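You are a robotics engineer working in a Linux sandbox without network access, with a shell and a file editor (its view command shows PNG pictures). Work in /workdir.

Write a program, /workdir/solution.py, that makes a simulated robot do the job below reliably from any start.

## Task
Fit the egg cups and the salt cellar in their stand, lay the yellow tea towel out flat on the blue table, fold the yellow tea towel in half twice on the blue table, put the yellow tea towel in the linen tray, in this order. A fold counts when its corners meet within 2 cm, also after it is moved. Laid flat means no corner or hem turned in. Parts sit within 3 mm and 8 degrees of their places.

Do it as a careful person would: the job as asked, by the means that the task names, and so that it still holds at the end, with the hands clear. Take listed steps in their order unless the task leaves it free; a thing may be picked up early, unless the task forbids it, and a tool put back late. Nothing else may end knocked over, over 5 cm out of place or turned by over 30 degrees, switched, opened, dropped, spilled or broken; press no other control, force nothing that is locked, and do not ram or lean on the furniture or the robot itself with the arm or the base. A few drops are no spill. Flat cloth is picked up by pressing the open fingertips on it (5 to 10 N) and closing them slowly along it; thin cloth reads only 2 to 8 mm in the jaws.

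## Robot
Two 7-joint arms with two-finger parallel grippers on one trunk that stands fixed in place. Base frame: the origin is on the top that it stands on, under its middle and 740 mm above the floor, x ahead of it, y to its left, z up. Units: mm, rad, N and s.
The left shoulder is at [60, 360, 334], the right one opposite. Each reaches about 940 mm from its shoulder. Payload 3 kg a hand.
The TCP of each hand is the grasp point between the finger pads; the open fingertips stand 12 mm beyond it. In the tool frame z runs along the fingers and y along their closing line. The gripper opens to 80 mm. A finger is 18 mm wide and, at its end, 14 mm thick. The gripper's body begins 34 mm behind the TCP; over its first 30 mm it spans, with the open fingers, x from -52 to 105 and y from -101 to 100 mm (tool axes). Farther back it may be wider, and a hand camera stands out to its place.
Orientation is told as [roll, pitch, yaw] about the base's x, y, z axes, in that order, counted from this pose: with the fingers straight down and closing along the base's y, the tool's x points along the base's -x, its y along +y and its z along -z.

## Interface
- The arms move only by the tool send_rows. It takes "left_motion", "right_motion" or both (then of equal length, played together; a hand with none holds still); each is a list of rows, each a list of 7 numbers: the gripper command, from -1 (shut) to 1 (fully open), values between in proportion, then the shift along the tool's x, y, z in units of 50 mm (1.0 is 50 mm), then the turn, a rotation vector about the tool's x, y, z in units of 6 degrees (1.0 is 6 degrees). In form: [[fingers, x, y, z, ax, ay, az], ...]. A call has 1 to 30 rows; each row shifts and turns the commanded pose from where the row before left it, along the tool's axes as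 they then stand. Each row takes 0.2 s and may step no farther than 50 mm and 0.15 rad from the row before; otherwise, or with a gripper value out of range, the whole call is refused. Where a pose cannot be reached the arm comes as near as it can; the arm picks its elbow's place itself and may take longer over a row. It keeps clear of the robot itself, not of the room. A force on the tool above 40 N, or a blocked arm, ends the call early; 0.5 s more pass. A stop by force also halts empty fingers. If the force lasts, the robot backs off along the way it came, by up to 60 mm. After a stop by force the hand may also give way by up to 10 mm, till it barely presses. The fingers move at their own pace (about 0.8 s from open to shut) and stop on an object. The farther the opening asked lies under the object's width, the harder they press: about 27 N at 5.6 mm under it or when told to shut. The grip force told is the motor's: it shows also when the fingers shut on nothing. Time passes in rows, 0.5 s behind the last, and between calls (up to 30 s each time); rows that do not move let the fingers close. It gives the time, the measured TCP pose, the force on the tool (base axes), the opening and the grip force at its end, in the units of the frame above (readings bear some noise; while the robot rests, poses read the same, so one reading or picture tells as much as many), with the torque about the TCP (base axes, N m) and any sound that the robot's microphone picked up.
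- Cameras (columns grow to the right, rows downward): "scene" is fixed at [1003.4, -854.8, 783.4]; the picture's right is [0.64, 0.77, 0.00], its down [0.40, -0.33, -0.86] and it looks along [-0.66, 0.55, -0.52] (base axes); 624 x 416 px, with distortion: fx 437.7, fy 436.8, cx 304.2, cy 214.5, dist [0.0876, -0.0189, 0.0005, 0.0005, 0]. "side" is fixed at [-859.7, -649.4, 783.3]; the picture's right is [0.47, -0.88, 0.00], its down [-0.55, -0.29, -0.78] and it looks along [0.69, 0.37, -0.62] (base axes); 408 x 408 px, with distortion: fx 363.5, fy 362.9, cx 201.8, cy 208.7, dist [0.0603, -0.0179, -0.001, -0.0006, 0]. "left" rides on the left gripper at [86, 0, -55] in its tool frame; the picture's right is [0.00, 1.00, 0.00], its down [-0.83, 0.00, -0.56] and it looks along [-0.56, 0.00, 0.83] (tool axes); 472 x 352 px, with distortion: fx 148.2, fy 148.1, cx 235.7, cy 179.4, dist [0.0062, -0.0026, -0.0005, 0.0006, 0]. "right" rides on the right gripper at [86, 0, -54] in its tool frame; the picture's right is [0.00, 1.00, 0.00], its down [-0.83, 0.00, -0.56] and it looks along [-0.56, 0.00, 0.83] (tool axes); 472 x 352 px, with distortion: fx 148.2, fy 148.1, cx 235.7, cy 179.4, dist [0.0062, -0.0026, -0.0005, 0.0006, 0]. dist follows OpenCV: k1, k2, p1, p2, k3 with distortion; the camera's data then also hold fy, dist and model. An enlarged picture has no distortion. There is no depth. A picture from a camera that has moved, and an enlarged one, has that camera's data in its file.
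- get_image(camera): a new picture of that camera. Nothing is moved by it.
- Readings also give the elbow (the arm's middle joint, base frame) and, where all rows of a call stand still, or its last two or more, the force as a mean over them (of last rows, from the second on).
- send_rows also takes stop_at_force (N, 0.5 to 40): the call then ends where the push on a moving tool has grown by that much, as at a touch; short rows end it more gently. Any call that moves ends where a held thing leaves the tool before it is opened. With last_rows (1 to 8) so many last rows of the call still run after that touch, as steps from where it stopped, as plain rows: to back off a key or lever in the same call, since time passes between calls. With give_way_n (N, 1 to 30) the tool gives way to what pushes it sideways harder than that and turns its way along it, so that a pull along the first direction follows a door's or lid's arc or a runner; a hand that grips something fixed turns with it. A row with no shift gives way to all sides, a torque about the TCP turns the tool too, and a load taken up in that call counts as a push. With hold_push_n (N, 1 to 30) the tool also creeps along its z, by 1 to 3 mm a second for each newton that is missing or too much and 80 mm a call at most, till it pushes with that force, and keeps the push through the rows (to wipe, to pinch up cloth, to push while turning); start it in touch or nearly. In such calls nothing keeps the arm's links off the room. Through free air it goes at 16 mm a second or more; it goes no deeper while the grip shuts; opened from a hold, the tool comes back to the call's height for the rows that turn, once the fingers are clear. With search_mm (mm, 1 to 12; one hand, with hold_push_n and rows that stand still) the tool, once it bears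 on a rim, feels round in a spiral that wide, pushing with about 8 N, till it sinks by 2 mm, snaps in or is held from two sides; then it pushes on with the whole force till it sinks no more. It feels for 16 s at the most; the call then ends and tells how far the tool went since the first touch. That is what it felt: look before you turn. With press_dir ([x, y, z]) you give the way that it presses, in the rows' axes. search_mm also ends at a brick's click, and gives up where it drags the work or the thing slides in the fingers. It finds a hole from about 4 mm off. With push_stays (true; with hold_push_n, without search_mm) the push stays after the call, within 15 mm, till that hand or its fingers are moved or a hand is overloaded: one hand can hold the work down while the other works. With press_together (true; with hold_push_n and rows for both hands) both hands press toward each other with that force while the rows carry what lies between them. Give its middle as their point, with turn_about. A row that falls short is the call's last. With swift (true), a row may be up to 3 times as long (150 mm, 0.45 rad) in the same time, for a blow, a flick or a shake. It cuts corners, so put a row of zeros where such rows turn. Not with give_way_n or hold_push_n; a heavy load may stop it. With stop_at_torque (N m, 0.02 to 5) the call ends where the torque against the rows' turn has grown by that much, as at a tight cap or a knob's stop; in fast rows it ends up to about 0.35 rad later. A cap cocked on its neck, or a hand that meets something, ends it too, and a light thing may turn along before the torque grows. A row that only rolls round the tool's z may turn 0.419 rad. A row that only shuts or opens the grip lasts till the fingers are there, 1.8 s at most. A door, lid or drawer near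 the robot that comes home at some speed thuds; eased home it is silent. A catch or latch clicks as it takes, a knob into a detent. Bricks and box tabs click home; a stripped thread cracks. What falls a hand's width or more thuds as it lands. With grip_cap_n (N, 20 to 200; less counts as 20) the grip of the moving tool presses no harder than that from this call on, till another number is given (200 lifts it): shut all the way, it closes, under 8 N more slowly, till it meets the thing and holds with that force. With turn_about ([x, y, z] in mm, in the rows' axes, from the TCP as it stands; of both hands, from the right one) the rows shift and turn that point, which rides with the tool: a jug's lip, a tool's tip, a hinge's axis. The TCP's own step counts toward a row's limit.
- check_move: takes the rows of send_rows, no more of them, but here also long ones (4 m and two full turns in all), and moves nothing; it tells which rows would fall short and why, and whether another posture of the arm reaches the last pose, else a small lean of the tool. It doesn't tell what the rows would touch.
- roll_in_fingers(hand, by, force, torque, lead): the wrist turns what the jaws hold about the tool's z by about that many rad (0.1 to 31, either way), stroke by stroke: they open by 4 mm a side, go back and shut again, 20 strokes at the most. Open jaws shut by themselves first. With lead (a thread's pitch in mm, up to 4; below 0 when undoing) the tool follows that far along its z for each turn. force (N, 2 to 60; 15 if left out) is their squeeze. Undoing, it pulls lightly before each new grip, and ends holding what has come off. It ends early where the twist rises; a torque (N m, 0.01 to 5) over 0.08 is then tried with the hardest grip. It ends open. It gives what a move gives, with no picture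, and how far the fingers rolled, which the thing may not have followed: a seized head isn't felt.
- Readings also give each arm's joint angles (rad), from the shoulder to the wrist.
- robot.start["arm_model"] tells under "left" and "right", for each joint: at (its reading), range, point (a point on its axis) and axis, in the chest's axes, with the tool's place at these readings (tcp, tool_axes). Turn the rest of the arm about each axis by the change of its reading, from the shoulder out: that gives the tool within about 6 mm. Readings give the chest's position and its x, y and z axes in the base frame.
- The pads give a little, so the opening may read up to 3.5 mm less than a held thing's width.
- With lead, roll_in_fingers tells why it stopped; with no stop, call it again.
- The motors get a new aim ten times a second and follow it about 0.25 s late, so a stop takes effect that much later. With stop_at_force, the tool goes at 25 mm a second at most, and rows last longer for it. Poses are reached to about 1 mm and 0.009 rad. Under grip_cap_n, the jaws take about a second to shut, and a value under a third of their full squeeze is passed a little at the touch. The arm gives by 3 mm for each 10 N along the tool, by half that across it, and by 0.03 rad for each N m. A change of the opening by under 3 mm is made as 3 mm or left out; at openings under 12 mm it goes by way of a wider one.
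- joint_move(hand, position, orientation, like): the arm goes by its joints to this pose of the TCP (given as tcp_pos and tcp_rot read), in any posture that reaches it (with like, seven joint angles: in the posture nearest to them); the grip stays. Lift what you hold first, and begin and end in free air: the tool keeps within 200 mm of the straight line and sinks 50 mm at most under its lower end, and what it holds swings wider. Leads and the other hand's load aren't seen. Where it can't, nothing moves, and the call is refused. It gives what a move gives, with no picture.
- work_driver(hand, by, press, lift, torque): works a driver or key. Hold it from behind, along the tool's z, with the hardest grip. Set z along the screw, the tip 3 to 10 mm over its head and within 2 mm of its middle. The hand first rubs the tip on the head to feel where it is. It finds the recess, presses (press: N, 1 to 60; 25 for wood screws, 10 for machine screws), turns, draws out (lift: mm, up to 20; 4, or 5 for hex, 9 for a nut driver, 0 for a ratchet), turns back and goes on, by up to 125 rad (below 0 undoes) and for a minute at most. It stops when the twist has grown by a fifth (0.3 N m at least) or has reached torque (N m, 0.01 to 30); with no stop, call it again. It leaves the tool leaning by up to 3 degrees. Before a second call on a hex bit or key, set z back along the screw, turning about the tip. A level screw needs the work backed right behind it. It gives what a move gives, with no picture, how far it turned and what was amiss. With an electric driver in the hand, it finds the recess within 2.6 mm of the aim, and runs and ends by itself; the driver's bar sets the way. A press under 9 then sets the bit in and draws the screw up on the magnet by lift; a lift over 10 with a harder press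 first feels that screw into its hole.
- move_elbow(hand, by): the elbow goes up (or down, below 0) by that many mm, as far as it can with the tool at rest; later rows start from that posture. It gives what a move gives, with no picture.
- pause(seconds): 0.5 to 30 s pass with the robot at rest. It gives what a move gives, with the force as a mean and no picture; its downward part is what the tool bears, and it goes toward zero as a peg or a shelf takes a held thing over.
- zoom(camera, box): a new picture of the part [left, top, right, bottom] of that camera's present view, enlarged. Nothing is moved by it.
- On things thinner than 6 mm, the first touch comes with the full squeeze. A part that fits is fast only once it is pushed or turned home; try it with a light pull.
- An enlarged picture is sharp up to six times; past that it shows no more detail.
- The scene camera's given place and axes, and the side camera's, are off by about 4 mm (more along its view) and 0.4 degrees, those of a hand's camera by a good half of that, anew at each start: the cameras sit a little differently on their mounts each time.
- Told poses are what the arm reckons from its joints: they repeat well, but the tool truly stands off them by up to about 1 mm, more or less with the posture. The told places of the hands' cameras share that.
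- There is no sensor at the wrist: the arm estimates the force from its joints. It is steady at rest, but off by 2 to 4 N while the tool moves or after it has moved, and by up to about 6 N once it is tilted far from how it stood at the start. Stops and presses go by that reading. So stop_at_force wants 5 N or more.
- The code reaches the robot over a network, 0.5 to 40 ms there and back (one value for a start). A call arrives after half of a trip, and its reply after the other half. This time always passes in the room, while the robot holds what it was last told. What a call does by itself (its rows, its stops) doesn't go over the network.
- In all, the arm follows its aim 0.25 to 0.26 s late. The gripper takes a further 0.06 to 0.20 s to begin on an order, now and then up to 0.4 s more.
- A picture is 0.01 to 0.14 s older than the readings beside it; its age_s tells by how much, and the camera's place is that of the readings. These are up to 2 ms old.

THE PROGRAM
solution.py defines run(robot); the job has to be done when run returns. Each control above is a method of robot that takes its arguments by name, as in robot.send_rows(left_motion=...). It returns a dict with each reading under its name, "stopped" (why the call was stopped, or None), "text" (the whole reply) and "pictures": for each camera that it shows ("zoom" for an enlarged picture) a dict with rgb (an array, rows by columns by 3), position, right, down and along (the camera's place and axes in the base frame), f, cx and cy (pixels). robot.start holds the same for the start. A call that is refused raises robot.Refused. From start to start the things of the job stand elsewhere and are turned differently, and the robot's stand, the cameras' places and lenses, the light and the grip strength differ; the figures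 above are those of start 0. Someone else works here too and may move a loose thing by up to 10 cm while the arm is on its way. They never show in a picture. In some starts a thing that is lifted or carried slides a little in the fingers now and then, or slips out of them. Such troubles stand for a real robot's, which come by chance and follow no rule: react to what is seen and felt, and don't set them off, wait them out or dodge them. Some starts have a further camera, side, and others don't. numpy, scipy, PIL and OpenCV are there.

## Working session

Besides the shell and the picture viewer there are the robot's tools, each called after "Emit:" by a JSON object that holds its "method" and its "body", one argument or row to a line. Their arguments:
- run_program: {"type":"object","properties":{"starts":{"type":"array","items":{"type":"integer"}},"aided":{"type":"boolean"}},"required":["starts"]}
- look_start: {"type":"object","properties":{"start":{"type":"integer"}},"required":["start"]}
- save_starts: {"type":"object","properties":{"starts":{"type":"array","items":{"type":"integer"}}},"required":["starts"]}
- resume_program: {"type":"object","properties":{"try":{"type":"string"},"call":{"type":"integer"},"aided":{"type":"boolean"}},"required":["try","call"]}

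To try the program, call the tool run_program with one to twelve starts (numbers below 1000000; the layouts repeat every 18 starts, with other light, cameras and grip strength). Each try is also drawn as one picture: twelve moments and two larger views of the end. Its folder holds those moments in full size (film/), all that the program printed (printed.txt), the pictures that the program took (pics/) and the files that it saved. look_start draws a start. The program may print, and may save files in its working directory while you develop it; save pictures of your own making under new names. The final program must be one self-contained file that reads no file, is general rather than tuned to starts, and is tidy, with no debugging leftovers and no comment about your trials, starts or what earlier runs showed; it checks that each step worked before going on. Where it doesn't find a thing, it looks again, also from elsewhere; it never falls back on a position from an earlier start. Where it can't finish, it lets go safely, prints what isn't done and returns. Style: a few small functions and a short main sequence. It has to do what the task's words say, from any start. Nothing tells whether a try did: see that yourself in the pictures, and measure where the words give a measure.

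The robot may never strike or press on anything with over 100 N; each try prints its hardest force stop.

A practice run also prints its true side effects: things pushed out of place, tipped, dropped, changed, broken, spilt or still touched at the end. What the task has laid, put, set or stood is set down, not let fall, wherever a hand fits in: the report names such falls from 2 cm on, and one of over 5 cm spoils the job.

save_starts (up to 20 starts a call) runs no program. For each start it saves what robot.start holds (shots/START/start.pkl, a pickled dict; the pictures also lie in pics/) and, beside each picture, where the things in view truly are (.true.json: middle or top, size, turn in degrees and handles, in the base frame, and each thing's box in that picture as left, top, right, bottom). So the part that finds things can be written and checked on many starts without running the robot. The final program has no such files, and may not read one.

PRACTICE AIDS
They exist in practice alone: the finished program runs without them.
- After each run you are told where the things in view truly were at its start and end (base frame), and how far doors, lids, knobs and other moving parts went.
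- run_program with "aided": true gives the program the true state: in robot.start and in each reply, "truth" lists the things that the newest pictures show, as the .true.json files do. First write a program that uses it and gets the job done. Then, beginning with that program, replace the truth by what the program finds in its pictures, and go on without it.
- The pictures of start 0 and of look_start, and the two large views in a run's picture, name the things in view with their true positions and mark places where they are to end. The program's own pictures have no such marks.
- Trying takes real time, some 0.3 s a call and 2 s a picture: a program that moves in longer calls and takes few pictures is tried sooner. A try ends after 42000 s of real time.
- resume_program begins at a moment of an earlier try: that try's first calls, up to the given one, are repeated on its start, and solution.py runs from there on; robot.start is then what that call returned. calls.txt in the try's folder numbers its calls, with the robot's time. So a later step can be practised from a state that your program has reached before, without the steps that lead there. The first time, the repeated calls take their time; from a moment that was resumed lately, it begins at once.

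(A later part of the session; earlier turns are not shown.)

```bash
cd /workdir/dev; ls parts; wc -l parts/*; cat parts/a_motion.py parts/b_arm.py
```

```text
a_motion.py
b_arm.py
c_vision.py
d_table.py
e1_reach.py
e2_parts.py
e3_fit.py
f1_tray.py
f2_towel.py
g_main.py
  231 parts/a_motion.py
   99 parts/b_arm.py
  130 parts/c_vision.py
  127 parts/d_table.py
  136 parts/e1_reach.py
  261 parts/e2_parts.py
  277 parts/e3_fit.py
   66 parts/f1_tray.py
  601 parts/f2_towel.py
   73 parts/g_main.py
 2001 total
import contextlib
import dataclasses
import itertools

import cv2
import numpy as np
from scipy import ndimage, optimize
from scipy.spatial.transform import Rotation

HANDS = ("left", "right")
OTHER = {"left": "right", "right": "left"}
SHOULDER = {"left": np.array([60.0, 360.0, 334.0]), "right": np.array([60.0, -360.0, 334.0])}
SIDE = {"left": 1.0, "right": -1.0}
DOWN = np.diag([-1.0, 1.0, -1.0])
UP = np.array([0.0, 0.0, 1.0])
QUARTERS = np.array([(-1, 1), (1, 1), (1, -1), (-1, -1)], float)
RANDOM = np.random.default_rng(0)


class Trouble(Exception):
    """A step did not work."""


# ---------------------------------------------------------------- geometry

def unit(v):
    v = np.asarray(v, float)
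    return v / np.maximum(np.linalg.norm(v, axis=-1, keepdims=True), 1e-9)


def length(v):
    return np.linalg.norm(v, axis=-1)


def heading(angle):
    return np.stack([np.cos(angle), np.sin(angle)], -1)


def angle_of(v):
    return np.arctan2(v[..., 1], v[..., 0])


def across(v):
    """The vector turned a quarter turn to the left."""
    return np.stack([-v[..., 1], v[..., 0]], -1)


def lifted(xy, z=0.0):
    xy = np.asarray(xy, float)
    return np.concatenate([xy, np.broadcast_to(np.asarray(z, float)[..., None], xy[..., :1].shape)], -1)


def turned(v, angle):
    return np.asarray(v, float) @ np.array([heading(angle), across(heading(angle))])


def lattice(low, high, step):
    return np.dstack(np.meshgrid(*[np.arange(a, b, step) for a, b in zip(low, high)], indexing="ij"))


def wrap(angle, near=0.0, period=2 * np.pi):
    return (angle - near + period / 2) % period + near - period / 2


def pose(xy, z, yaw, lean=(0.0, 0.0)):
    """A hand's pose: the TCP, the heading of its camera, and the way its fingers lean (rad)."""
    return np.array([xy[0], xy[1], z, yaw, lean[0], lean[1]], float)


def shifted(p, dx=0.0, dy=0.0, dz=0.0):
    return p + np.array([dx, dy, dz, 0.0, 0.0, 0.0])


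def axes_of(p):
    """The tool's axes, as columns, of one pose or of several."""
    _, _, _, yaw, lean_x, lean_y = np.reshape(p, (-1, 6)).T
    turn = Rotation.from_rotvec(np.c_[lean_y, -lean_x, 0 * yaw]) * Rotation.from_rotvec(yaw[:, None] * UP)
    return (turn.as_matrix() @ DOWN).reshape(*np.shape(p)[:-1], 3, 3)


def bearing(hand, xy):
    """The direction of a point as seen from an arm's foot."""
    return wrap(angle_of(np.asarray(xy)[..., :2] - SHOULDER[hand][:2]), -0.7)


def wrist_yaw(hand, xy, yaw):
    """The yaw, give or take whole turns, that lies within the wrist's range at that point."""
    return wrap(yaw, bearing(hand, xy) - 0.785 * SIDE[hand])


# ---------------------------------------------------------------- the robot

class Rig:
    """The robot, with the poses and openings that its hands were last told."""

    def __init__(self, robot):
        self.robot = robot
        self.state = robot.start
        self.aim = {h: self.measured(h, bearing(h, self.state[h + "_tcp_pos"]) - 0.785 * SIDE[h]) for h in HANDS}
        self.opening = {h: min(self.width(h), 80.0) if self.width(h) > 15 else 0.0 for h in HANDS}
        self.camera_error = {h: np.zeros(2) for h in HANDS}

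    def call(self, name, **arguments):
        try:
            reply = getattr(self.robot, name)(**arguments)
        except self.robot.Refused as refusal:
            raise Trouble(f"{name} was refused: {refusal}") from refusal
        if "left_tcp_pos" in reply:
            self.state = reply
        return reply

    def measured(self, hand, near=None):
        axes = Rotation.from_euler("xyz", self.state[hand + "_tcp_rot"]).as_matrix() @ DOWN
        lean = unit(axes[:2, 2]) * np.arctan2(length(axes[:2, 2]), -axes[2, 2])
        twist = axes_of(pose((0, 0), 0, 0, lean)).T @ axes
        yaw = wrap(np.arctan2(twist[0, 1], twist[0, 0]), self.aim[hand][3] if near is None else near)
        return np.array([*self.state[hand + "_tcp_pos"], yaw, *lean])

    def width(self, hand):
        return self.state[hand + "_width"]

    def force(self, hand):
        return np.array(self.state[hand + "_wrist_force"])

    def holds(self, hand, force=1.0):
        return self.opening[hand] == 0 and self.width(hand) > 1.2 and self.state[hand + "_grip_force"] > force

    def track(self, paths, step, turn=0.14):
        """The poses, one for each row, by which the hands go through their paths in step with each other."""
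        track = {h: [self.aim[h]] for h in paths}
        for goals in zip(*paths.values()):
            legs = {h: g - track[h][-1] for h, g in zip(paths, goals)}
            count = max(max(length(d[:3]) / step, length(d[3:]) / turn) for d in legs.values())
            shares = np.linspace(0, 1, max(1, int(np.ceil(count - 1e-6))) + 1)[1:, None]
            for h, d in legs.items():
                track[h] += list(track[h][-1] + shares * d)
        return {h: np.array(poses[1:]) for h, poses in track.items()}

    def rows(self, track):
        rows = {}
        for h, poses in track.items():
            poses = np.vstack([self.aim[h], poses])
            axes = axes_of(poses)
            back = axes[:-1].transpose(0, 2, 1)
            shifts = (back @ np.diff(poses[:, :3], axis=0)[..., None])[..., 0] / 50
            turns = Rotation.from_matrix(back @ axes[1:]).as_rotvec() / np.radians(6)
            rows[h + "_motion"] = np.c_[np.full(len(shifts), self.opening[h] / 40 - 1), shifts, turns].tolist()
        return rows

    def misses(self, track):
        """How far the hands are from each row of a track."""
        return np.max([length(poses[:, :3] - self.state[h + "_tcp_pos"]) for h, poses in track.items()], axis=0)

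    def move(self, paths, step=48.0, **options):
        """Takes each hand through its list of poses. Tells why it stopped early, else None."""
        track = self.track(paths, step)
        for first in range(0, len(self.misses(track)), 30):
            part = {h: poses[first:first + 30] for h, poses in track.items()}
            reply = self.call("send_rows", **self.rows(part), **options)
            allowed = 2.5 if any("short" in key or "reach" in key for key in reply) else 9.0
            why = reply["stopped"] or ("a row fell short" if self.misses(part)[-1] > allowed else None)
            for h, poses in part.items():
                self.aim[h] = self.measured(h, (self.aim[h][3] + poses[-1, 3]) / 2) if why else poses[-1]
            if why:
                return why
        return None

    def go(self, paths, step=48.0):
        """Like move, but sees to it that the hands arrive."""
        track = self.track(paths, step)
        for _ in range(5):
            why = self.move(track, step)
            if why and "short" not in why and "left the tool" not in why:
                raise Trouble(why)
            misses = self.misses(track)
            if misses[-1] < 4:
                return
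            self.aim.update({h: self.measured(h) for h in track})
            track = {h: poses[min(misses.argmin() + 1, len(poses) - 1):] for h, poses in track.items()}
        raise Trouble("a hand cannot get to its place")

    def shift(self, hands, dx=0.0, dy=0.0, dz=0.0, step=48.0):
        self.go({h: [shifted(self.aim[h], dx, dy, dz)] for h in hands}, step)

    def rise(self, hands, dz, step=14.0):
        """Lifts hands off what they pressed on; that may take more than one try."""
        goals = {h: [shifted(self.aim[h], dz=dz)] for h in hands}
        if self.move(goals, step) and self.move(goals, step):
            self.go(goals, step)

    def press(self, hands, depth=2.3):
        """Lowers hands in small steps, till the arms give by that much; each millimetre is about 2 N."""
        def given(h):
            return self.measured(h)[2] - self.aim[h][2]

        wanted = {h: depth + np.clip(given(h), -1.0, 0.8) for h in hands}
        most = {h: self.force(h)[2] + 2.4 * depth for h in hands}
        for _ in range(12):
            steps = {h: np.clip(wanted[h] - given(h), 0, 1.5) * (self.force(h)[2] < most[h]) for h in hands}
            if max(steps.values()) < 0.4 or self.move({h: [shifted(self.aim[h], dz=-d)] for h, d in steps.items()}, 0.4):
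                return

    def raise_elbows(self, hands=HANDS):
        """Brings back up the elbows that have swung out to a side."""
        for h in hands:
            elbow = (self.state[h + "_elbow"] - SHOULDER[h])[:2]
            if abs(across(heading(bearing(h, self.aim[h]))) @ elbow) > 35:
                self.call("move_elbow", hand=h, by=200)

    def jaws(self, openings, drift=None):
        """Takes the fingers through lists of openings; the hands drift by so much for each millimetre of these."""
        rows = {h: [] for h in openings}
        for h, widths in openings.items():
            for width in widths:
                shift = drift[h] * (width - self.opening[h]) if drift else np.zeros(3)
                rows[h].append([float(width) / 40 - 1, *(shift @ axes_of(self.aim[h]) / 50).tolist(), 0, 0, 0])
                self.opening[h], self.aim[h] = float(width), shifted(self.aim[h], *shift)
        why = self.call("send_rows", **{h + "_motion": r for h, r in rows.items()})["stopped"]
        if why:
            self.aim.update({h: self.measured(h) for h in rows})
            self.opening.update({h: min(self.width(h), 80.0) for h in rows if self.state[h + "_grip_force"] < 2})
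        return why

    def can(self, paths):
        try:
            return "short" not in self.call("check_move", **self.rows(self.track(paths, 400.0, 1.2)))["text"]
        except Trouble:
            return False

    def grip(self, hands, opening):
        return self.jaws({h: [opening] for h in hands})


# ---------------------------------------------------------------- the arms' postures

JOINT_LOW = np.array([-2.862, -1.728, -2.862, 0.105, -2.862, -0.576, -3.648])
JOINT_HIGH = np.array([2.862, 1.728, 2.862, 3.037, 2.862, 3.124, 2.077])
UPPER_ARM, FOREARM, KINK, WRIST, HAND = 316.0, 384.0, 82.5, 88.0, 207.0

# Balls that cover the gripper's body, its cameras and its open fingers: tool x, y, z and radius.
HAND_BALLS = np.array([(0, y, -62, 33) for y in (-70, -35, 0, 35, 70)]
                      + [(-34, 0, -52, 24), (88, 0, -56, 26), (50, 0, -80, 20), (0, 0, -115, 46)]
                      + [(0, y, -120, 28) for y in (-62, 62)]
                      + [(0, y, z, 12) for y in (-38, 38) for z in (-22, 0)], float)
# Balls that cover the mast, its bracket and the arms' feet: base x, y, z and radius.
MAST_BALLS = np.array([(10 - 0.21 * z, 0, z, 24) for z in range(130, 1100, 40)]
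                      + [(x, 0, 92, 35) for x in (-88, -45, 0, 42)] + [(0, 0, 22, 48)], float)
FOOT_BALLS = np.array([(0, 0, z, 62) for z in (90, 140, 190, 240)]
                      + [(0, 0, 25, 74), (-60, 0, 70, 72), (-90, 50, 0, 55), (-90, -50, 0, 55)], float)


def dot(a, b):
    return (a * b).sum(-1, keepdims=True)


def postures(hand, poses, last_joint):
    """The joint angles that reach the poses with those angles of the last joint: four ways each, NaN for none."""
    mirror = np.array([1.0, -SIDE[hand], 1.0])
    axes = axes_of(poses)
    q7 = np.asarray(last_joint, float)[:, None, None, None]
    along = (axes[..., 2] * mirror)[..., None, None, None, :]
    out = (-axes[..., 0] * mirror)[..., None, None, None, :] * np.cos(q7) \
        - SIDE[hand] * (axes[..., 1] * mirror)[..., None, None, None, :] * np.sin(q7)
    span = ((poses[..., :3] - SHOULDER[hand]) * mirror)[..., None, None, None, :] - HAND * along - WRIST * out
    upper, lower = np.hypot(UPPER_ARM, KINK), np.hypot(FOREARM, KINK)
    with np.errstate(invalid="ignore"):
        q4 = np.arctan(KINK / UPPER_ARM) + np.arctan(KINK / FOREARM) \
            + np.arccos((dot(span, span) - upper ** 2 - lower ** 2) / (2 * upper * lower))
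        ahead = FOREARM + UPPER_ARM * np.cos(q4) + KINK * np.sin(q4)
        q6 = np.arctan2(dot(span, out), dot(span, along)) + np.array([1.0, -1.0])[:, None, None] \
            * np.arccos(ahead / np.hypot(dot(span, out), dot(span, along)))
    fore = along * np.cos(q6) + out * np.sin(q6)
    under = (span - ahead * fore) / (KINK * np.cos(q4) - KINK - UPPER_ARM * np.sin(q4))
    arm = fore * np.cos(q4) - under * np.sin(q4)
    hinge = np.cross(fore, under)
    knuckle = np.cross(out, along)
    q5 = np.arctan2(dot(np.cross(hinge, knuckle), fore), dot(hinge, knuckle))
    flip = np.array([1.0, -1.0])[:, None]
    q2 = flip * np.arccos(np.clip(arm[..., 2:], -1, 1))
    q1 = np.arctan2(flip * arm[..., 1:2], flip * arm[..., :1])
    pivot = np.concatenate([-np.sin(q1), np.cos(q1), 0 * q1], -1)
    q3 = np.arctan2(dot(np.cross(pivot, hinge), arm), dot(pivot, hinge))
    joints = np.concatenate(np.broadcast_arrays(q1, q2, q3, q4, q5, wrap(q6, 1.3), q7), -1)
    return joints.reshape(*np.shape(poses)[:-1], -1, 7)


def links(hand, joints):
    """An arm in its postures: the TCP, the tool's axes, and balls that cover it from the shoulder to the wrist."""
    q = np.moveaxis(np.asarray(joints, float), -1, 0)[..., None]
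    c, s, mirror = np.cos(q), np.sin(q), np.array([1.0, -SIDE[hand], 1.0])
    radial = np.concatenate([c[0], s[0], 0 * c[0]], -1)
    pivot = np.cross(UP, radial)
    arm = UP * c[1] + radial * s[1]
    hinge = pivot * c[2] + np.cross(arm, pivot) * s[2]
    front = np.cross(hinge, arm)
    fore, under = arm * c[3] + front * s[3], front * c[3] - arm * s[3]
    knuckle = hinge * c[4] + np.cross(fore, hinge) * s[4]
    below = np.cross(knuckle, fore)
    along, out = fore * c[5] + below * s[5], fore * s[5] - below * c[5]
    axes = np.stack([knuckle * s[6] - out * c[6], -SIDE[hand] * (knuckle * c[6] + out * s[6]), along], -1)
    elbow = UPPER_ARM * arm + KINK * front
    wrist = elbow - KINK * under + FOREARM * fore
    flange = wrist + WRIST * out
    centres, radii = zip(
        (70 * pivot, 60), (-70 * pivot, 60), (90 * arm, 58), (160 * arm, 58), (235 * arm + 15 * front, 60),
        (elbow + 52 * hinge, 58), (elbow - 52 * hinge, 58), (wrist - 300 * fore + 15 * under, 60),
        (wrist - 230 * fore, 56), (wrist - 160 * fore + 60 * knuckle, 40), (wrist - 95 * fore + 85 * knuckle, 36),
        (wrist + 75 * knuckle, 54), (wrist, 52), (flange - 35 * along, 48), (flange + 30 * along, 48))
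    return ((flange + HAND * along) * mirror + SHOULDER[hand], axes * mirror[:, None],
            lifted(np.stack(centres, -2) * mirror + SHOULDER[hand], radii))


def hand_balls(tcp, axes):
    return lifted(tcp[..., None, :] + HAND_BALLS[:, :3] @ np.swapaxes(axes, -1, -2), HAND_BALLS[:, 3])


def arm_balls(hand, joints):
    tcp, axes, balls = links(hand, joints)
    return np.concatenate([balls, hand_balls(tcp, axes)], -2)


def gap(balls, others):
    """The least distance between two sets of balls."""
    a, b = balls[..., :3], others[..., :3]
    squared = dot(a, a) + np.swapaxes(dot(b, b), -1, -2) - 2 * a @ np.swapaxes(b, -1, -2)
    return (np.sqrt(np.maximum(squared, 0)) - balls[..., 3:] - np.swapaxes(others[..., 3:], -1, -2)).min((-1, -2))


def foot_balls(hand):
    return FOOT_BALLS + [*SHOULDER[hand][:2], 0.0, 0.0]
```

```bash
cd /workdir/dev; cat parts/e1_reach.py parts/e3_fit.py parts/g_main.py
```

```text
# ---------------------------------------------------------------- finding ways for an arm

YAWS = np.radians(np.arange(0, 360, 15.0))
RESTS = {"left": ((130.0, 380.0), 400.0, -np.pi / 2), "right": ((-30.0, -850.0), 460.0, -2.0)}


def joints_of(rig, hand):
    return np.array(rig.state[hand + "_joint angles"])


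def awkwardness(joints):
    """A cost for postures that are twisted or near the ends of the joints' ranges."""
    room = np.minimum(joints - JOINT_LOW, JOINT_HIGH - joints)
    return 4 * abs(joints[..., 2]) + 2 * abs(joints[..., 4]) + 300 * (np.maximum(0, 0.3 - room) ** 2).sum(-1)


class Space:
    """The room that one arm has, with the other one in a given posture and with things on the table."""

    def __init__(self, table, hand, other_joints, things=()):
        self.table, self.hand = table, hand
        self.feet = np.vstack([foot_balls(h) for h in HANDS] + [(*SHOULDER[h][:2], 60.0, 98.0) for h in HANDS])
        other = arm_balls(OTHER[hand], other_joints) + [0, 0, 0, 26]
        self.fixed = np.vstack([table.obstacles, other, *things])

    def clearance(self, joints, floor=0.0):
        """How near the arm comes, in these postures, to anything; the walls behind the table included."""
        balls = arm_balls(self.hand, joints)
        walls = ((TABLE_HALF + [110, 45] - self.table.of(balls) * [-1, 1]).min(-1) - balls[..., 3]).min(-1)
        top = (balls[..., :-4, 2] - balls[..., :-4, 3]).min(-1) - floor
        return np.min([gap(balls[..., 2:, :], self.fixed), gap(balls[..., 9:, :], self.feet), walls, top,
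                       gap(balls[..., 11:, :], balls[..., :4, :])], axis=0)

    def best_postures(self, ways, margin=24.0):
        """For each list of poses: the best posture for the first, from which the others can follow, and its cost."""
        last_joint = np.linspace(JOINT_LOW[6] + 0.1, JOINT_HIGH[6] - 0.1, max(56, 1500 // len(ways)))
        joints = postures(self.hand, ways, last_joint).swapaxes(1, 2)
        able = ((joints > JOINT_LOW + 0.05) & (joints < JOINT_HIGH - 0.05)).all((2, 3)) & (abs(joints[..., 2]) < 1.2).all(2)
        costs = np.full(able.shape, np.inf)
        crowding = 58 * np.maximum(0, 1 - self.clearance(joints[able]) / margin) ** 2
        costs[able] = (awkwardness(joints[able]) + crowding).max(-1)
        return joints[np.arange(len(ways)), costs.argmin(-1), 0], costs.min(-1)

    def over(self, xy, z, yaw):
        """A posture with the hand pointing down over a point of the table's frame, and its cost."""
        joints, costs = self.best_postures(np.array([[pose(self.table.at(xy), z, y)] for y in YAWS]))
        best = np.argmin(costs + 8 * abs(wrap(YAWS - yaw - self.table.angle)))
        return joints[best], costs[best]

    def way(self, start, goal, attempt=0):
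        """Postures that lead from one to another with the hand high, pointing down and clear of everything; or None."""
        ends = np.array([start, goal])
        (places, tools, _), rooms = links(self.hand, ends), self.clearance(ends, 45.0)
        tilt = max(-0.5, tools[:, 2, 2].max() + 0.06)

        def free(first, second, count=14):
            joints = np.linspace(first, second, count)
            tcp, axes, _ = links(self.hand, joints)
            wanted = np.minimum(22, (rooms - 4 + length(tcp[..., None, :] - places) / 8).min(-1))
            high = tcp[..., 2] > np.minimum(155, (places[:, 2] - 6 + length(tcp[..., None, :] - places) / 12).min(-1))
            return ((self.clearance(joints, 45.0) > wanted) & (axes[..., 2, 2] < tilt) & high).all(0)

        if not attempt and free(start, goal, 30):
            return [goal]
        for spread in (0.4, 0.7, 1.0):
            vias = start + (goal - start) * RANDOM.uniform(-0.1, 1.1, (1200, 1))
            vias += RANDOM.normal(size=vias.shape) * [1, 1, 0.7, 1, 0.7, 1, 1] * RANDOM.uniform(0.2, 1, (1200, 1)) * spread
            vias = np.clip(vias, JOINT_LOW + 0.1, JOINT_HIGH - 0.1)
            vias = vias[free(vias, vias, 1)][:250]
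            pairs = itertools.product(vias[free(start, vias)][:60], vias[free(vias, goal)][:60])
            for first, second in sorted(pairs, key=lambda w: length(np.diff([start, *w, goal], axis=0)).sum())[:300]:
                if free(first, second, 20) and free(start, first, 30) and free(second, goal, 30):
                    return [first, second, goal][int(np.array_equal(first, second)):]
        return None


def present_space(rig, table, hand):
    return Space(table, hand, joints_of(rig, OTHER[hand]))


def step_to(rig, hand, joints, splits=2):
    """Takes an arm to a posture by its joints, in several legs if need be. Tells whether it got there."""
    tcp, axes, _ = links(hand, joints)
    angles = Rotation.from_matrix(axes @ DOWN).as_euler("xyz")
    try:
        reply = rig.call("joint_move", hand=hand, position=tcp.tolist(), orientation=angles.tolist(), like=joints.tolist())
    except Trouble:
        halfway = (joints_of(rig, hand) + joints) / 2
        return splits > 0 and step_to(rig, hand, halfway, splits - 1) and step_to(rig, hand, joints, splits - 1)
    rig.aim[hand] = rig.measured(hand, bearing(hand, tcp) - 0.785 * SIDE[hand])
    return length(rig.aim[hand][:3] - tcp) < 10


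def travel(rig, table, hand, goal):
    """Takes an arm to a posture. Tells whether there was a way."""
    for attempt in range(4):
        way = present_space(rig, table, hand).way(joints_of(rig, hand), goal, attempt)
        if way and all(step_to(rig, hand, joints) for joints in way):
            return True
    return False


def hover(rig, table, hand, xy, z, yaw):
    """Takes a hand, pointing down, over a point of the table's frame. Tells whether there was room for it."""
    joints, cost = present_space(rig, table, hand).over(xy, z, yaw)
    return cost < 20 and travel(rig, table, hand, joints)


def straighten(rig, table, hand):
    """Brings an arm whose elbow has wandered back into its best posture."""
    if abs(joints_of(rig, hand)[2]) > 0.3:
        joints, costs = present_space(rig, table, hand).best_postures(rig.aim[hand][None, None])
        if costs[0] < 60:
            travel(rig, table, hand, joints[0])


def rest_posture(table, hand):
    return Space(table, hand, np.zeros(7)).over(*RESTS[hand])[0]


def rest(rig, table, hand):
    """Takes an arm out of the other's way."""
    goal = rest_posture(table, hand)
    if rig.aim[hand][2] < 90:
        rig.move({hand: [shifted(rig.aim[hand], dz=110 - rig.aim[hand][2])]}, step=24.0)
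    for _ in range(3):
        if length(joints_of(rig, hand) - goal) < 0.2 or travel(rig, table, hand, goal):
            return
        rig.move({hand: [shifted(rig.aim[hand], *(-40 * axes_of(rig.aim[hand])[:, 2]))]})
    raise Trouble(f"the {hand} arm finds no way to its rest")


def pitched(xy, z, yaw, pitch):
    return pose(xy, z, yaw, pitch * heading(yaw))


# ---------------------------------------------------------------- fitting the parts in their stand

PITCHES = np.array([0.0, 0.2, -0.2, 0.4, -0.4, 0.6, -0.6, 0.8, -0.8, -1.0])
FITTING_PITCHES = 4
NEAREST_HOLE = 160.0
SURVEYS = 16
LYING_GRIP = 43.0
# For taking a part that lies: whether the hand's camera looks toward its top (1) or its foot (-1), and the hand's pitch.
LYING_TAKES = list(itertools.product((1, -1), (0.4, 0.25, 0.0, -0.4, -0.8)))


class Reach:
    """A way for a hand to come down on a point: its pose there, its posture above, and what that costs."""

    def __init__(self, hand, low, joints, cost):
        self.hand, self.low, self.joints, self.cost = hand, low, joints, cost

    def approach(self, rig, table):
        rest(rig, table, OTHER[self.hand])
        if not travel(rig, table, self.hand, self.joints):
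            return False
        self.low[3] = wrap(self.low[3], rig.aim[self.hand][3])
        return rig.can({self.hand: [self.low]})


def backed(low):
    """A pose above another, from which the fingers point at it."""
    return shifted(low, dz=80.0) - np.concatenate([85 * axes_of(low)[..., :2, 2], 0 * low[..., 2:]], -1)


def straight(low):
    return [shifted(low, dz=80.0), low, backed(low)]


def slanting(low):
    return [backed(low), low]


def sideways(low):
    return [low + np.pad(80 * across(heading(low[:, 3])), ((0, 0), (0, 4))), low]


def fan(xy, z, pitches):
    return np.array([[pitched(xy, z, yaw, pitch) for yaw in YAWS] for pitch in pitches])


def reaches(rig, table, hand, rows, things, path=straight, margin=24.0):
    """For each row of poses, the best way for a hand to come to one of them by that kind of path."""
    low = rows.reshape(-1, 6)
    space = Space(table, hand, rest_posture(table, OTHER[hand]), things)
    joints, costs = space.best_postures(np.stack(path(low), 1), margin)
    costs = costs + np.nan_to_num(abs(joints[:, 6] - joints_of(rig, hand)[6])) + 15 * length(low[:, 4:])
    best = costs.reshape(len(rows), -1).argmin(1) + np.arange(len(rows)) * rows.shape[1]
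    return [Reach(hand, low[k], joints[k], costs[k]) for k in best]


def come_to(rig, table, rows, things, path=straight):
    """Brings whichever hand is fittest to the beginning of a reach, and tells that; or None."""
    options = sorted((r for hand in HANDS for r in reaches(rig, table, hand, rows, things, path)), key=lambda r: r.cost)
    return next((r for r in options if r.cost < 160 and r.approach(rig, table)), None)


def free_spot(table, setting, part):
    """A bare place on the table that both hands reach with ease."""
    grid = lattice((100, -200), (320, 200), 10.0).reshape(-1, 2)
    others = [p.xy for p in setting.others(part)] + [*holes_of(setting.stand, CUP)]
    room = np.minimum(length(grid[:, None] - table.of(others)).min(1), 30 - inside(grid, *table.tray, TRAY_HALF))
    return table.at(grid[np.argmin(length(grid - [200, -50]) + 5 * np.maximum(0, 130 - room))])


def standing_moves(rig, table, setting, part, hole):
    """Ways to take a part and bring it to a hole or, if that is too awkward, to a free spot; each with its cost."""
    kind, things, spot = part.kind, setting.things(part), free_spot(table, setting, part)
    for hand in HANDS:
        idle = 8 * (length(joints_of(rig, hand) - rest_posture(table, hand)) < 0.2)
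        takes = reaches(rig, table, hand, fan(part.xy, part.floor + kind.grip, PITCHES), things, slanting)
        if hole is not None:
            puts = reaches(rig, table, hand, fan(hole, HOLE_FLOOR + kind.grip, PITCHES[:FITTING_PITCHES]), things)
            yield from ((take.cost + put.cost + idle, take, put, True) for take, put in zip(takes, puts))
        if length(spot - part.xy) > 40:
            puts = reaches(rig, table, hand, fan(spot, kind.grip, PITCHES), things)
            yield from ((take.cost + put.cost + idle + 40, take, put, False) for take, put in zip(takes, puts))


def slab(centre, angle, half, top):
    """Balls that cover the top of a low, rectangular thing."""
    return lifted(lifted(centre + turned(lattice(12 - half, half, 27.0).reshape(-1, 2), angle), top - 18), 19.0)


def fallen_moves(rig, table, setting, part):
    """Ways to take a part that lies and to stand it on a free spot or, if that is too awkward, to lay it there."""
    (*xy, z), (turn, rise), spot = part.along(LYING_GRIP), part.lie[3:], free_spot(table, setting, part)
    things = setting.things(part) + [slab(*setting.stand, STAND.half, STAND_TOP),
                                     slab(table.at(table.tray[0]), table.tray[1] + table.angle, TRAY_HALF, 30.0)]
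    rows = np.array([[pitched(xy, max(z, 17.0), turn + np.pi * (side < 0), pitch)] for side, pitch in LYING_TAKES])
    for hand in HANDS:
        takes = reaches(rig, table, hand, rows, things, slanting, 10.0)
        for final_rise, height, detour in ((1.47, LYING_GRIP, 0), (part.kind.lying_rise, 22.0, 60)):
            pitches = [pitch + side * (final_rise - rise) for side, pitch in LYING_TAKES]
            puts = reaches(rig, table, hand, fan(spot, height, pitches), things, straight, 10.0)
            yield from ((take.cost + put.cost + detour, take, put, False) for take, put in zip(takes, puts))


def look_closely(rig, hand, part, reach):
    """Where a part stands, if it is still within that reach of where it was seen."""
    view = look(rig, hand, square(part.xy, reach + 45, 30))
    found = part.kind.find([view], lattice(part.xy - reach, part.xy + reach, 0.6), part.floor)
    if not found:
        raise Trouble(f"{part.kind.name} is no longer where it was")
    return found[0]


def take_part(rig, part, reach):
    hand, low, high = reach.hand, reach.low, rig.aim[reach.hand]
    if part.lie is None:
        low[:2] = part.xy = look_closely(rig, hand, part, 28.0)
    rig.opening[hand] = part.kind.opening
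    rig.go({hand: [shifted(low, *(-45 * axes_of(low)[:, 2]))]}, step=16.0)
    if rig.move({hand: [low]}, stop_at_force=10.0):
        raise Trouble(f"the fingers met something on their way to {part.kind.name}")
    rig.grip([hand], 0.0)
    rig.go({hand: [shifted(low, dz=14), high]}, step=24.0)
    check_part(rig, hand)


def check_part(rig, hand):
    if rig.width(hand) < 15 or not rig.holds(hand):
        raise Trouble("the part is not in the fingers")


def release_part(rig, hand, kind):
    """Opens the fingers and takes them up along their own line."""
    low = rig.aim[hand] = rig.measured(hand)
    rig.grip([hand], min(rig.width(hand) + 12, kind.opening))
    rig.go({hand: [shifted(low, dz=24), backed(low)]}, step=24.0)


def set_down(rig, hand, kind, low):
    """Lowers a part till it stands on whatever is under it."""
    rig.move({hand: [shifted(low, dz=14)]}, step=24.0, stop_at_force=12.0)
    rig.move({hand: [shifted(low, dz=-6)]}, step=3.0, stop_at_force=6.0)
    release_part(rig, hand, kind)


def refit_stand(rig, hand, setting):
    view = look(rig, hand, square(setting.stand[0], 90, STAND_TOP))
    centre, angle, plain = STAND.fit([view], *setting.stand)
    if plain < 0.25 or length(centre - setting.stand[0]) > 18:
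        raise Trouble("the stand is no longer where it was")
    setting.stand = centre, angle
    return view


def seat_part(rig, setting, kind, reach):
    """Brings the foot of the part over its hole, by seeing the two together, and lowers it in."""
    hand, low, hang = reach.hand, reach.low, kind.grip
    view = refit_stand(rig, hand, setting)
    hole = round_edge(view, nearest(holes_of(setting.stand, kind), low[:2]), 6.0, STAND_TOP, kind.hole, 2.2, [-1.0, 0.0, 0.0])
    tcp = rig.measured(hand)
    offset = round_edge(look(rig, hand, square(tcp[:2], 30, tcp[2] - hang)), tcp[:2], 8.0, tcp[2] - hang, kind.foot, 1.3) - tcp[:2]
    for attempt in range(4):
        rig.go({hand: [np.r_[hole - offset, STAND_TOP + hang + 10, low[3:]]]}, step=20.0)
        check_part(rig, hand)
        hole = round_edge(look(rig, hand, square(hole, 30, STAND_TOP)), hole, 3.0, STAND_TOP, kind.hole, 1.2, [-1.0, 0.0, 0.0])
        aim = np.r_[hole - offset + 1.2 * (attempt > 0) * heading(low[3] + 2.1 * attempt), STAND_TOP + hang + 3, low[3:]]
        rig.go({hand: [aim]}, step=4.0)
        rig.aim[hand] = rig.measured(hand)
        rig.move({hand: [aim, shifted(aim, dz=HOLE_FLOOR - STAND_TOP - 3.5)]}, step=2.0, stop_at_force=6.0)
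        sunk = rig.measured(hand)[2] - hang < HOLE_FLOOR + 3
        if sunk:
            break
    release_part(rig, hand, kind)
    refit_stand(rig, hand, setting)
    part = Part(kind, nearest(holes_of(setting.stand, kind), hole), HOLE_FLOOR)
    seen = part.xy if sunk else look_closely(rig, hand, part, 14.0)
    if length(seen - part.xy) < kind.doubt:
        setting.seated.append(part)
    else:
        setting.loose.insert(0, Part(kind, seen, STAND_TOP - 3))


def move_part(rig, table, setting, part, moves):
    """Carries out the best of such moves that has a free way. Tells whether there was one."""
    for cost, take, put, direct in sorted(moves, key=lambda move: move[0])[:14]:
        space = Space(table, take.hand, rest_posture(table, OTHER[take.hand]))
        if cost < 200 and space.way(take.joints, put.joints) and take.approach(rig, table):
            break
    else:
        return False
    hand, kind = take.hand, part.kind
    take_part(rig, part, take)
    try:
        if not put.approach(rig, table):
            raise Trouble(f"the arm cannot bring {kind.name} to its place")
        check_part(rig, hand)
        if direct:
            setting.loose.remove(part)
            seat_part(rig, setting, kind, put)
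            return True
    except Trouble:
        if rig.holds(hand) and take.approach(rig, table):
            set_down(rig, hand, kind, take.low)
        raise
    set_down(rig, hand, kind, put.low)
    part.xy, part.floor = put.low[:2], 0.0
    return True


def pick_up_fallen(rig, table, setting, part):
    """Sees from two places how a part lies, and takes it to a free spot. Tells whether it could."""
    reach = come_to(rig, table, fan(part.xy, 150.0, (0.0, -0.3, -0.6)), setting.things(), sideways)
    if reach:
        views = [look(rig, reach.hand, square(part.xy, 62, 20))]
        rig.go({reach.hand: [reach.low]})
        views.append(look(rig, reach.hand, square(part.xy, 62, 20)))
        part.lie, plain = part.kind.fit_lying(views, part.lie)
        if plain < 0.3:
            return False
    return move_part(rig, table, setting, part, fallen_moves(rig, table, setting, part))


def ease_stand(rig, table, setting):
    """Draws the stand a little away from an arm's foot, if its holes are too near that for any hand."""
    centre, angle = setting.stand
    foot = nearest(np.array([SHOULDER[h][:2] for h in HANDS]), centre)
    way = unit(centre - foot)
    shift = min(NEAREST_HOLE - length(holes_of(setting.stand, CUP) - foot).min(), 42 - table.eased)
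    if shift < 8 or setting.seated:
        return
    for part in setting.loose:
        if inside(part.xy, centre + shift * way, angle, STAND.half) > -(35 if part.kind is CUP else 75):
            move_part(rig, table, setting, part, standing_moves(rig, table, setting, part, None))
    point = centre + 42 * heading(wrap(angle, angle_of(way), np.pi / 2))
    reach = come_to(rig, table, fan(point, STAND_TOP + 13, [0.0]), setting.things())
    if reach:
        hand = reach.hand
        refit_stand(rig, hand, setting)
        rig.opening[hand] = 0.0
        rig.go({hand: [shifted(reach.low, dz=3)]}, step=16.0)
        rig.press([hand], 3.0)
        rig.move({hand: [shifted(rig.aim[hand], *shift * way)]}, step=4.0)
        drawn = (rig.measured(hand) - reach.low)[:2]
        rig.rise([hand], 110, step=24.0)
        rig.grip([hand], CUP.opening)
        setting.stand, table.eased = (centre + drawn, angle), table.eased + length(drawn)
        refit_stand(rig, hand, setting)


def fit_parts(rig, table, setting):
    """Fits the parts that stand about: the cups first, and beginning with those nearest to the stand."""
    ease_stand(rig, table, setting)
    for _ in range(10):
        parts = sorted(setting.loose, key=lambda p: (-p.floor, p.kind is SALT, length(p.xy - setting.stand[0])))
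        if not any(move_part(rig, table, setting, p, standing_moves(rig, table, setting, p, setting.hole_for(p))) for p in parts):
            return


def fill_stand(rig, table):
    """Works on the parts, and looks at them anew, till all of them sit in their stand."""
    salt_seated = False
    for attempt in range(SURVEYS):
        setting = survey_parts(rig, table, attempt, salt_seated)
        if len(setting.seated) == 5:
            table.stand, table.obstacles = setting.stand, np.vstack([table.obstacles, *setting.things()])
            return
        try:
            if not any(pick_up_fallen(rig, table, setting, part) for part in setting.fallen):
                fit_parts(rig, table, setting)
        except Trouble as trouble:
            print("Looking again, because", trouble)
            for hand in HANDS:
                if rig.aim[hand][2] < 120:
                    release_part(rig, hand, CUP)
        salt_seated = any(p.kind is SALT for p in setting.seated)
    raise Trouble("not all the parts sit in their stand")


# ---------------------------------------------------------------- the job

ROUNDS = 8


def find_towel(rig, table, attempt):
    """The towel on the blue table, fetched there if need be, and the way in which to look for a corner of it."""
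    try:
        patch = survey(rig, table)
        if patch.area > 12000:
            folded = min(patch.misfit(TWICE_FOLDED), patch.misfit(ONCE_FOLDED)) < 30
            return patch, (1.0, 1.0) if folded else heading(2.4 * attempt - 1.6)
    except Trouble:
        pass
    rest(rig, table, "left")
    fetch_towel(rig, table)
    return survey(rig, table), (1.0, 0.25)


def drop_towel(rig, table):
    """Puts down what the hands hold of the towel, in the middle of the table, and lifts them."""
    held = [h for h in HANDS if rig.holds(h)]
    for h in set(HANDS) - set(held):
        with contextlib.suppress(Trouble):
            rig.grip([h], 40.0)
            rig.rise([h], max(0.0, 160 - rig.aim[h][2]), 24.0)
            if held:
                rest(rig, table, h)
    if held:
        with contextlib.suppress(Trouble):
            lift(rig, table, held, 300)
            for x, z in ((200.0, 330), (90.0, 120)):
                pair = table.pair(np.array([x, MIDDLE]), min(hold(rig, table)[1], 300) if len(held) > 1 else 0, z)
                rig.go({h: [pair[h]] for h in held}, 36.0)
        with contextlib.suppress(Trouble):
            let_go(rig, table, held)
        rig.grip(held, 40.0)


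def put_towel_away(rig, table):
    """Lays the towel out, folds it twice and puts it in the tray; if anything goes wrong, it begins again."""
    for attempt in range(ROUNDS):
        try:
            if attempt:
                empty_tray(rig, table)
            slide_tray(rig, table, TRAY_ASIDE)
            patch = fold_once(rig, table, flatten(rig, table, *find_towel(rig, table, attempt)))
            fold_again(rig, table, patch)
            load_tray(rig, table)
            return check_tray(rig, table)
        except Trouble as trouble:
            print("Beginning again with the towel, because", trouble)
            drop_towel(rig, table)
    raise Trouble("the towel is not folded and in the tray")


def run(robot):
    rig = Rig(robot)
    table = find_table(rig)
    try:
        fill_stand(rig, table)
        see_tray(rig, table)
        home = np.r_[table.tray]
        try:
            put_towel_away(rig, table)
        finally:
            slide_tray(rig, table, (160.0, 280.0, home[2]), home)
        check_tray(rig, table)
    except Trouble as trouble:
        print("The job is not done:", trouble)
        drop_towel(rig, table)
```

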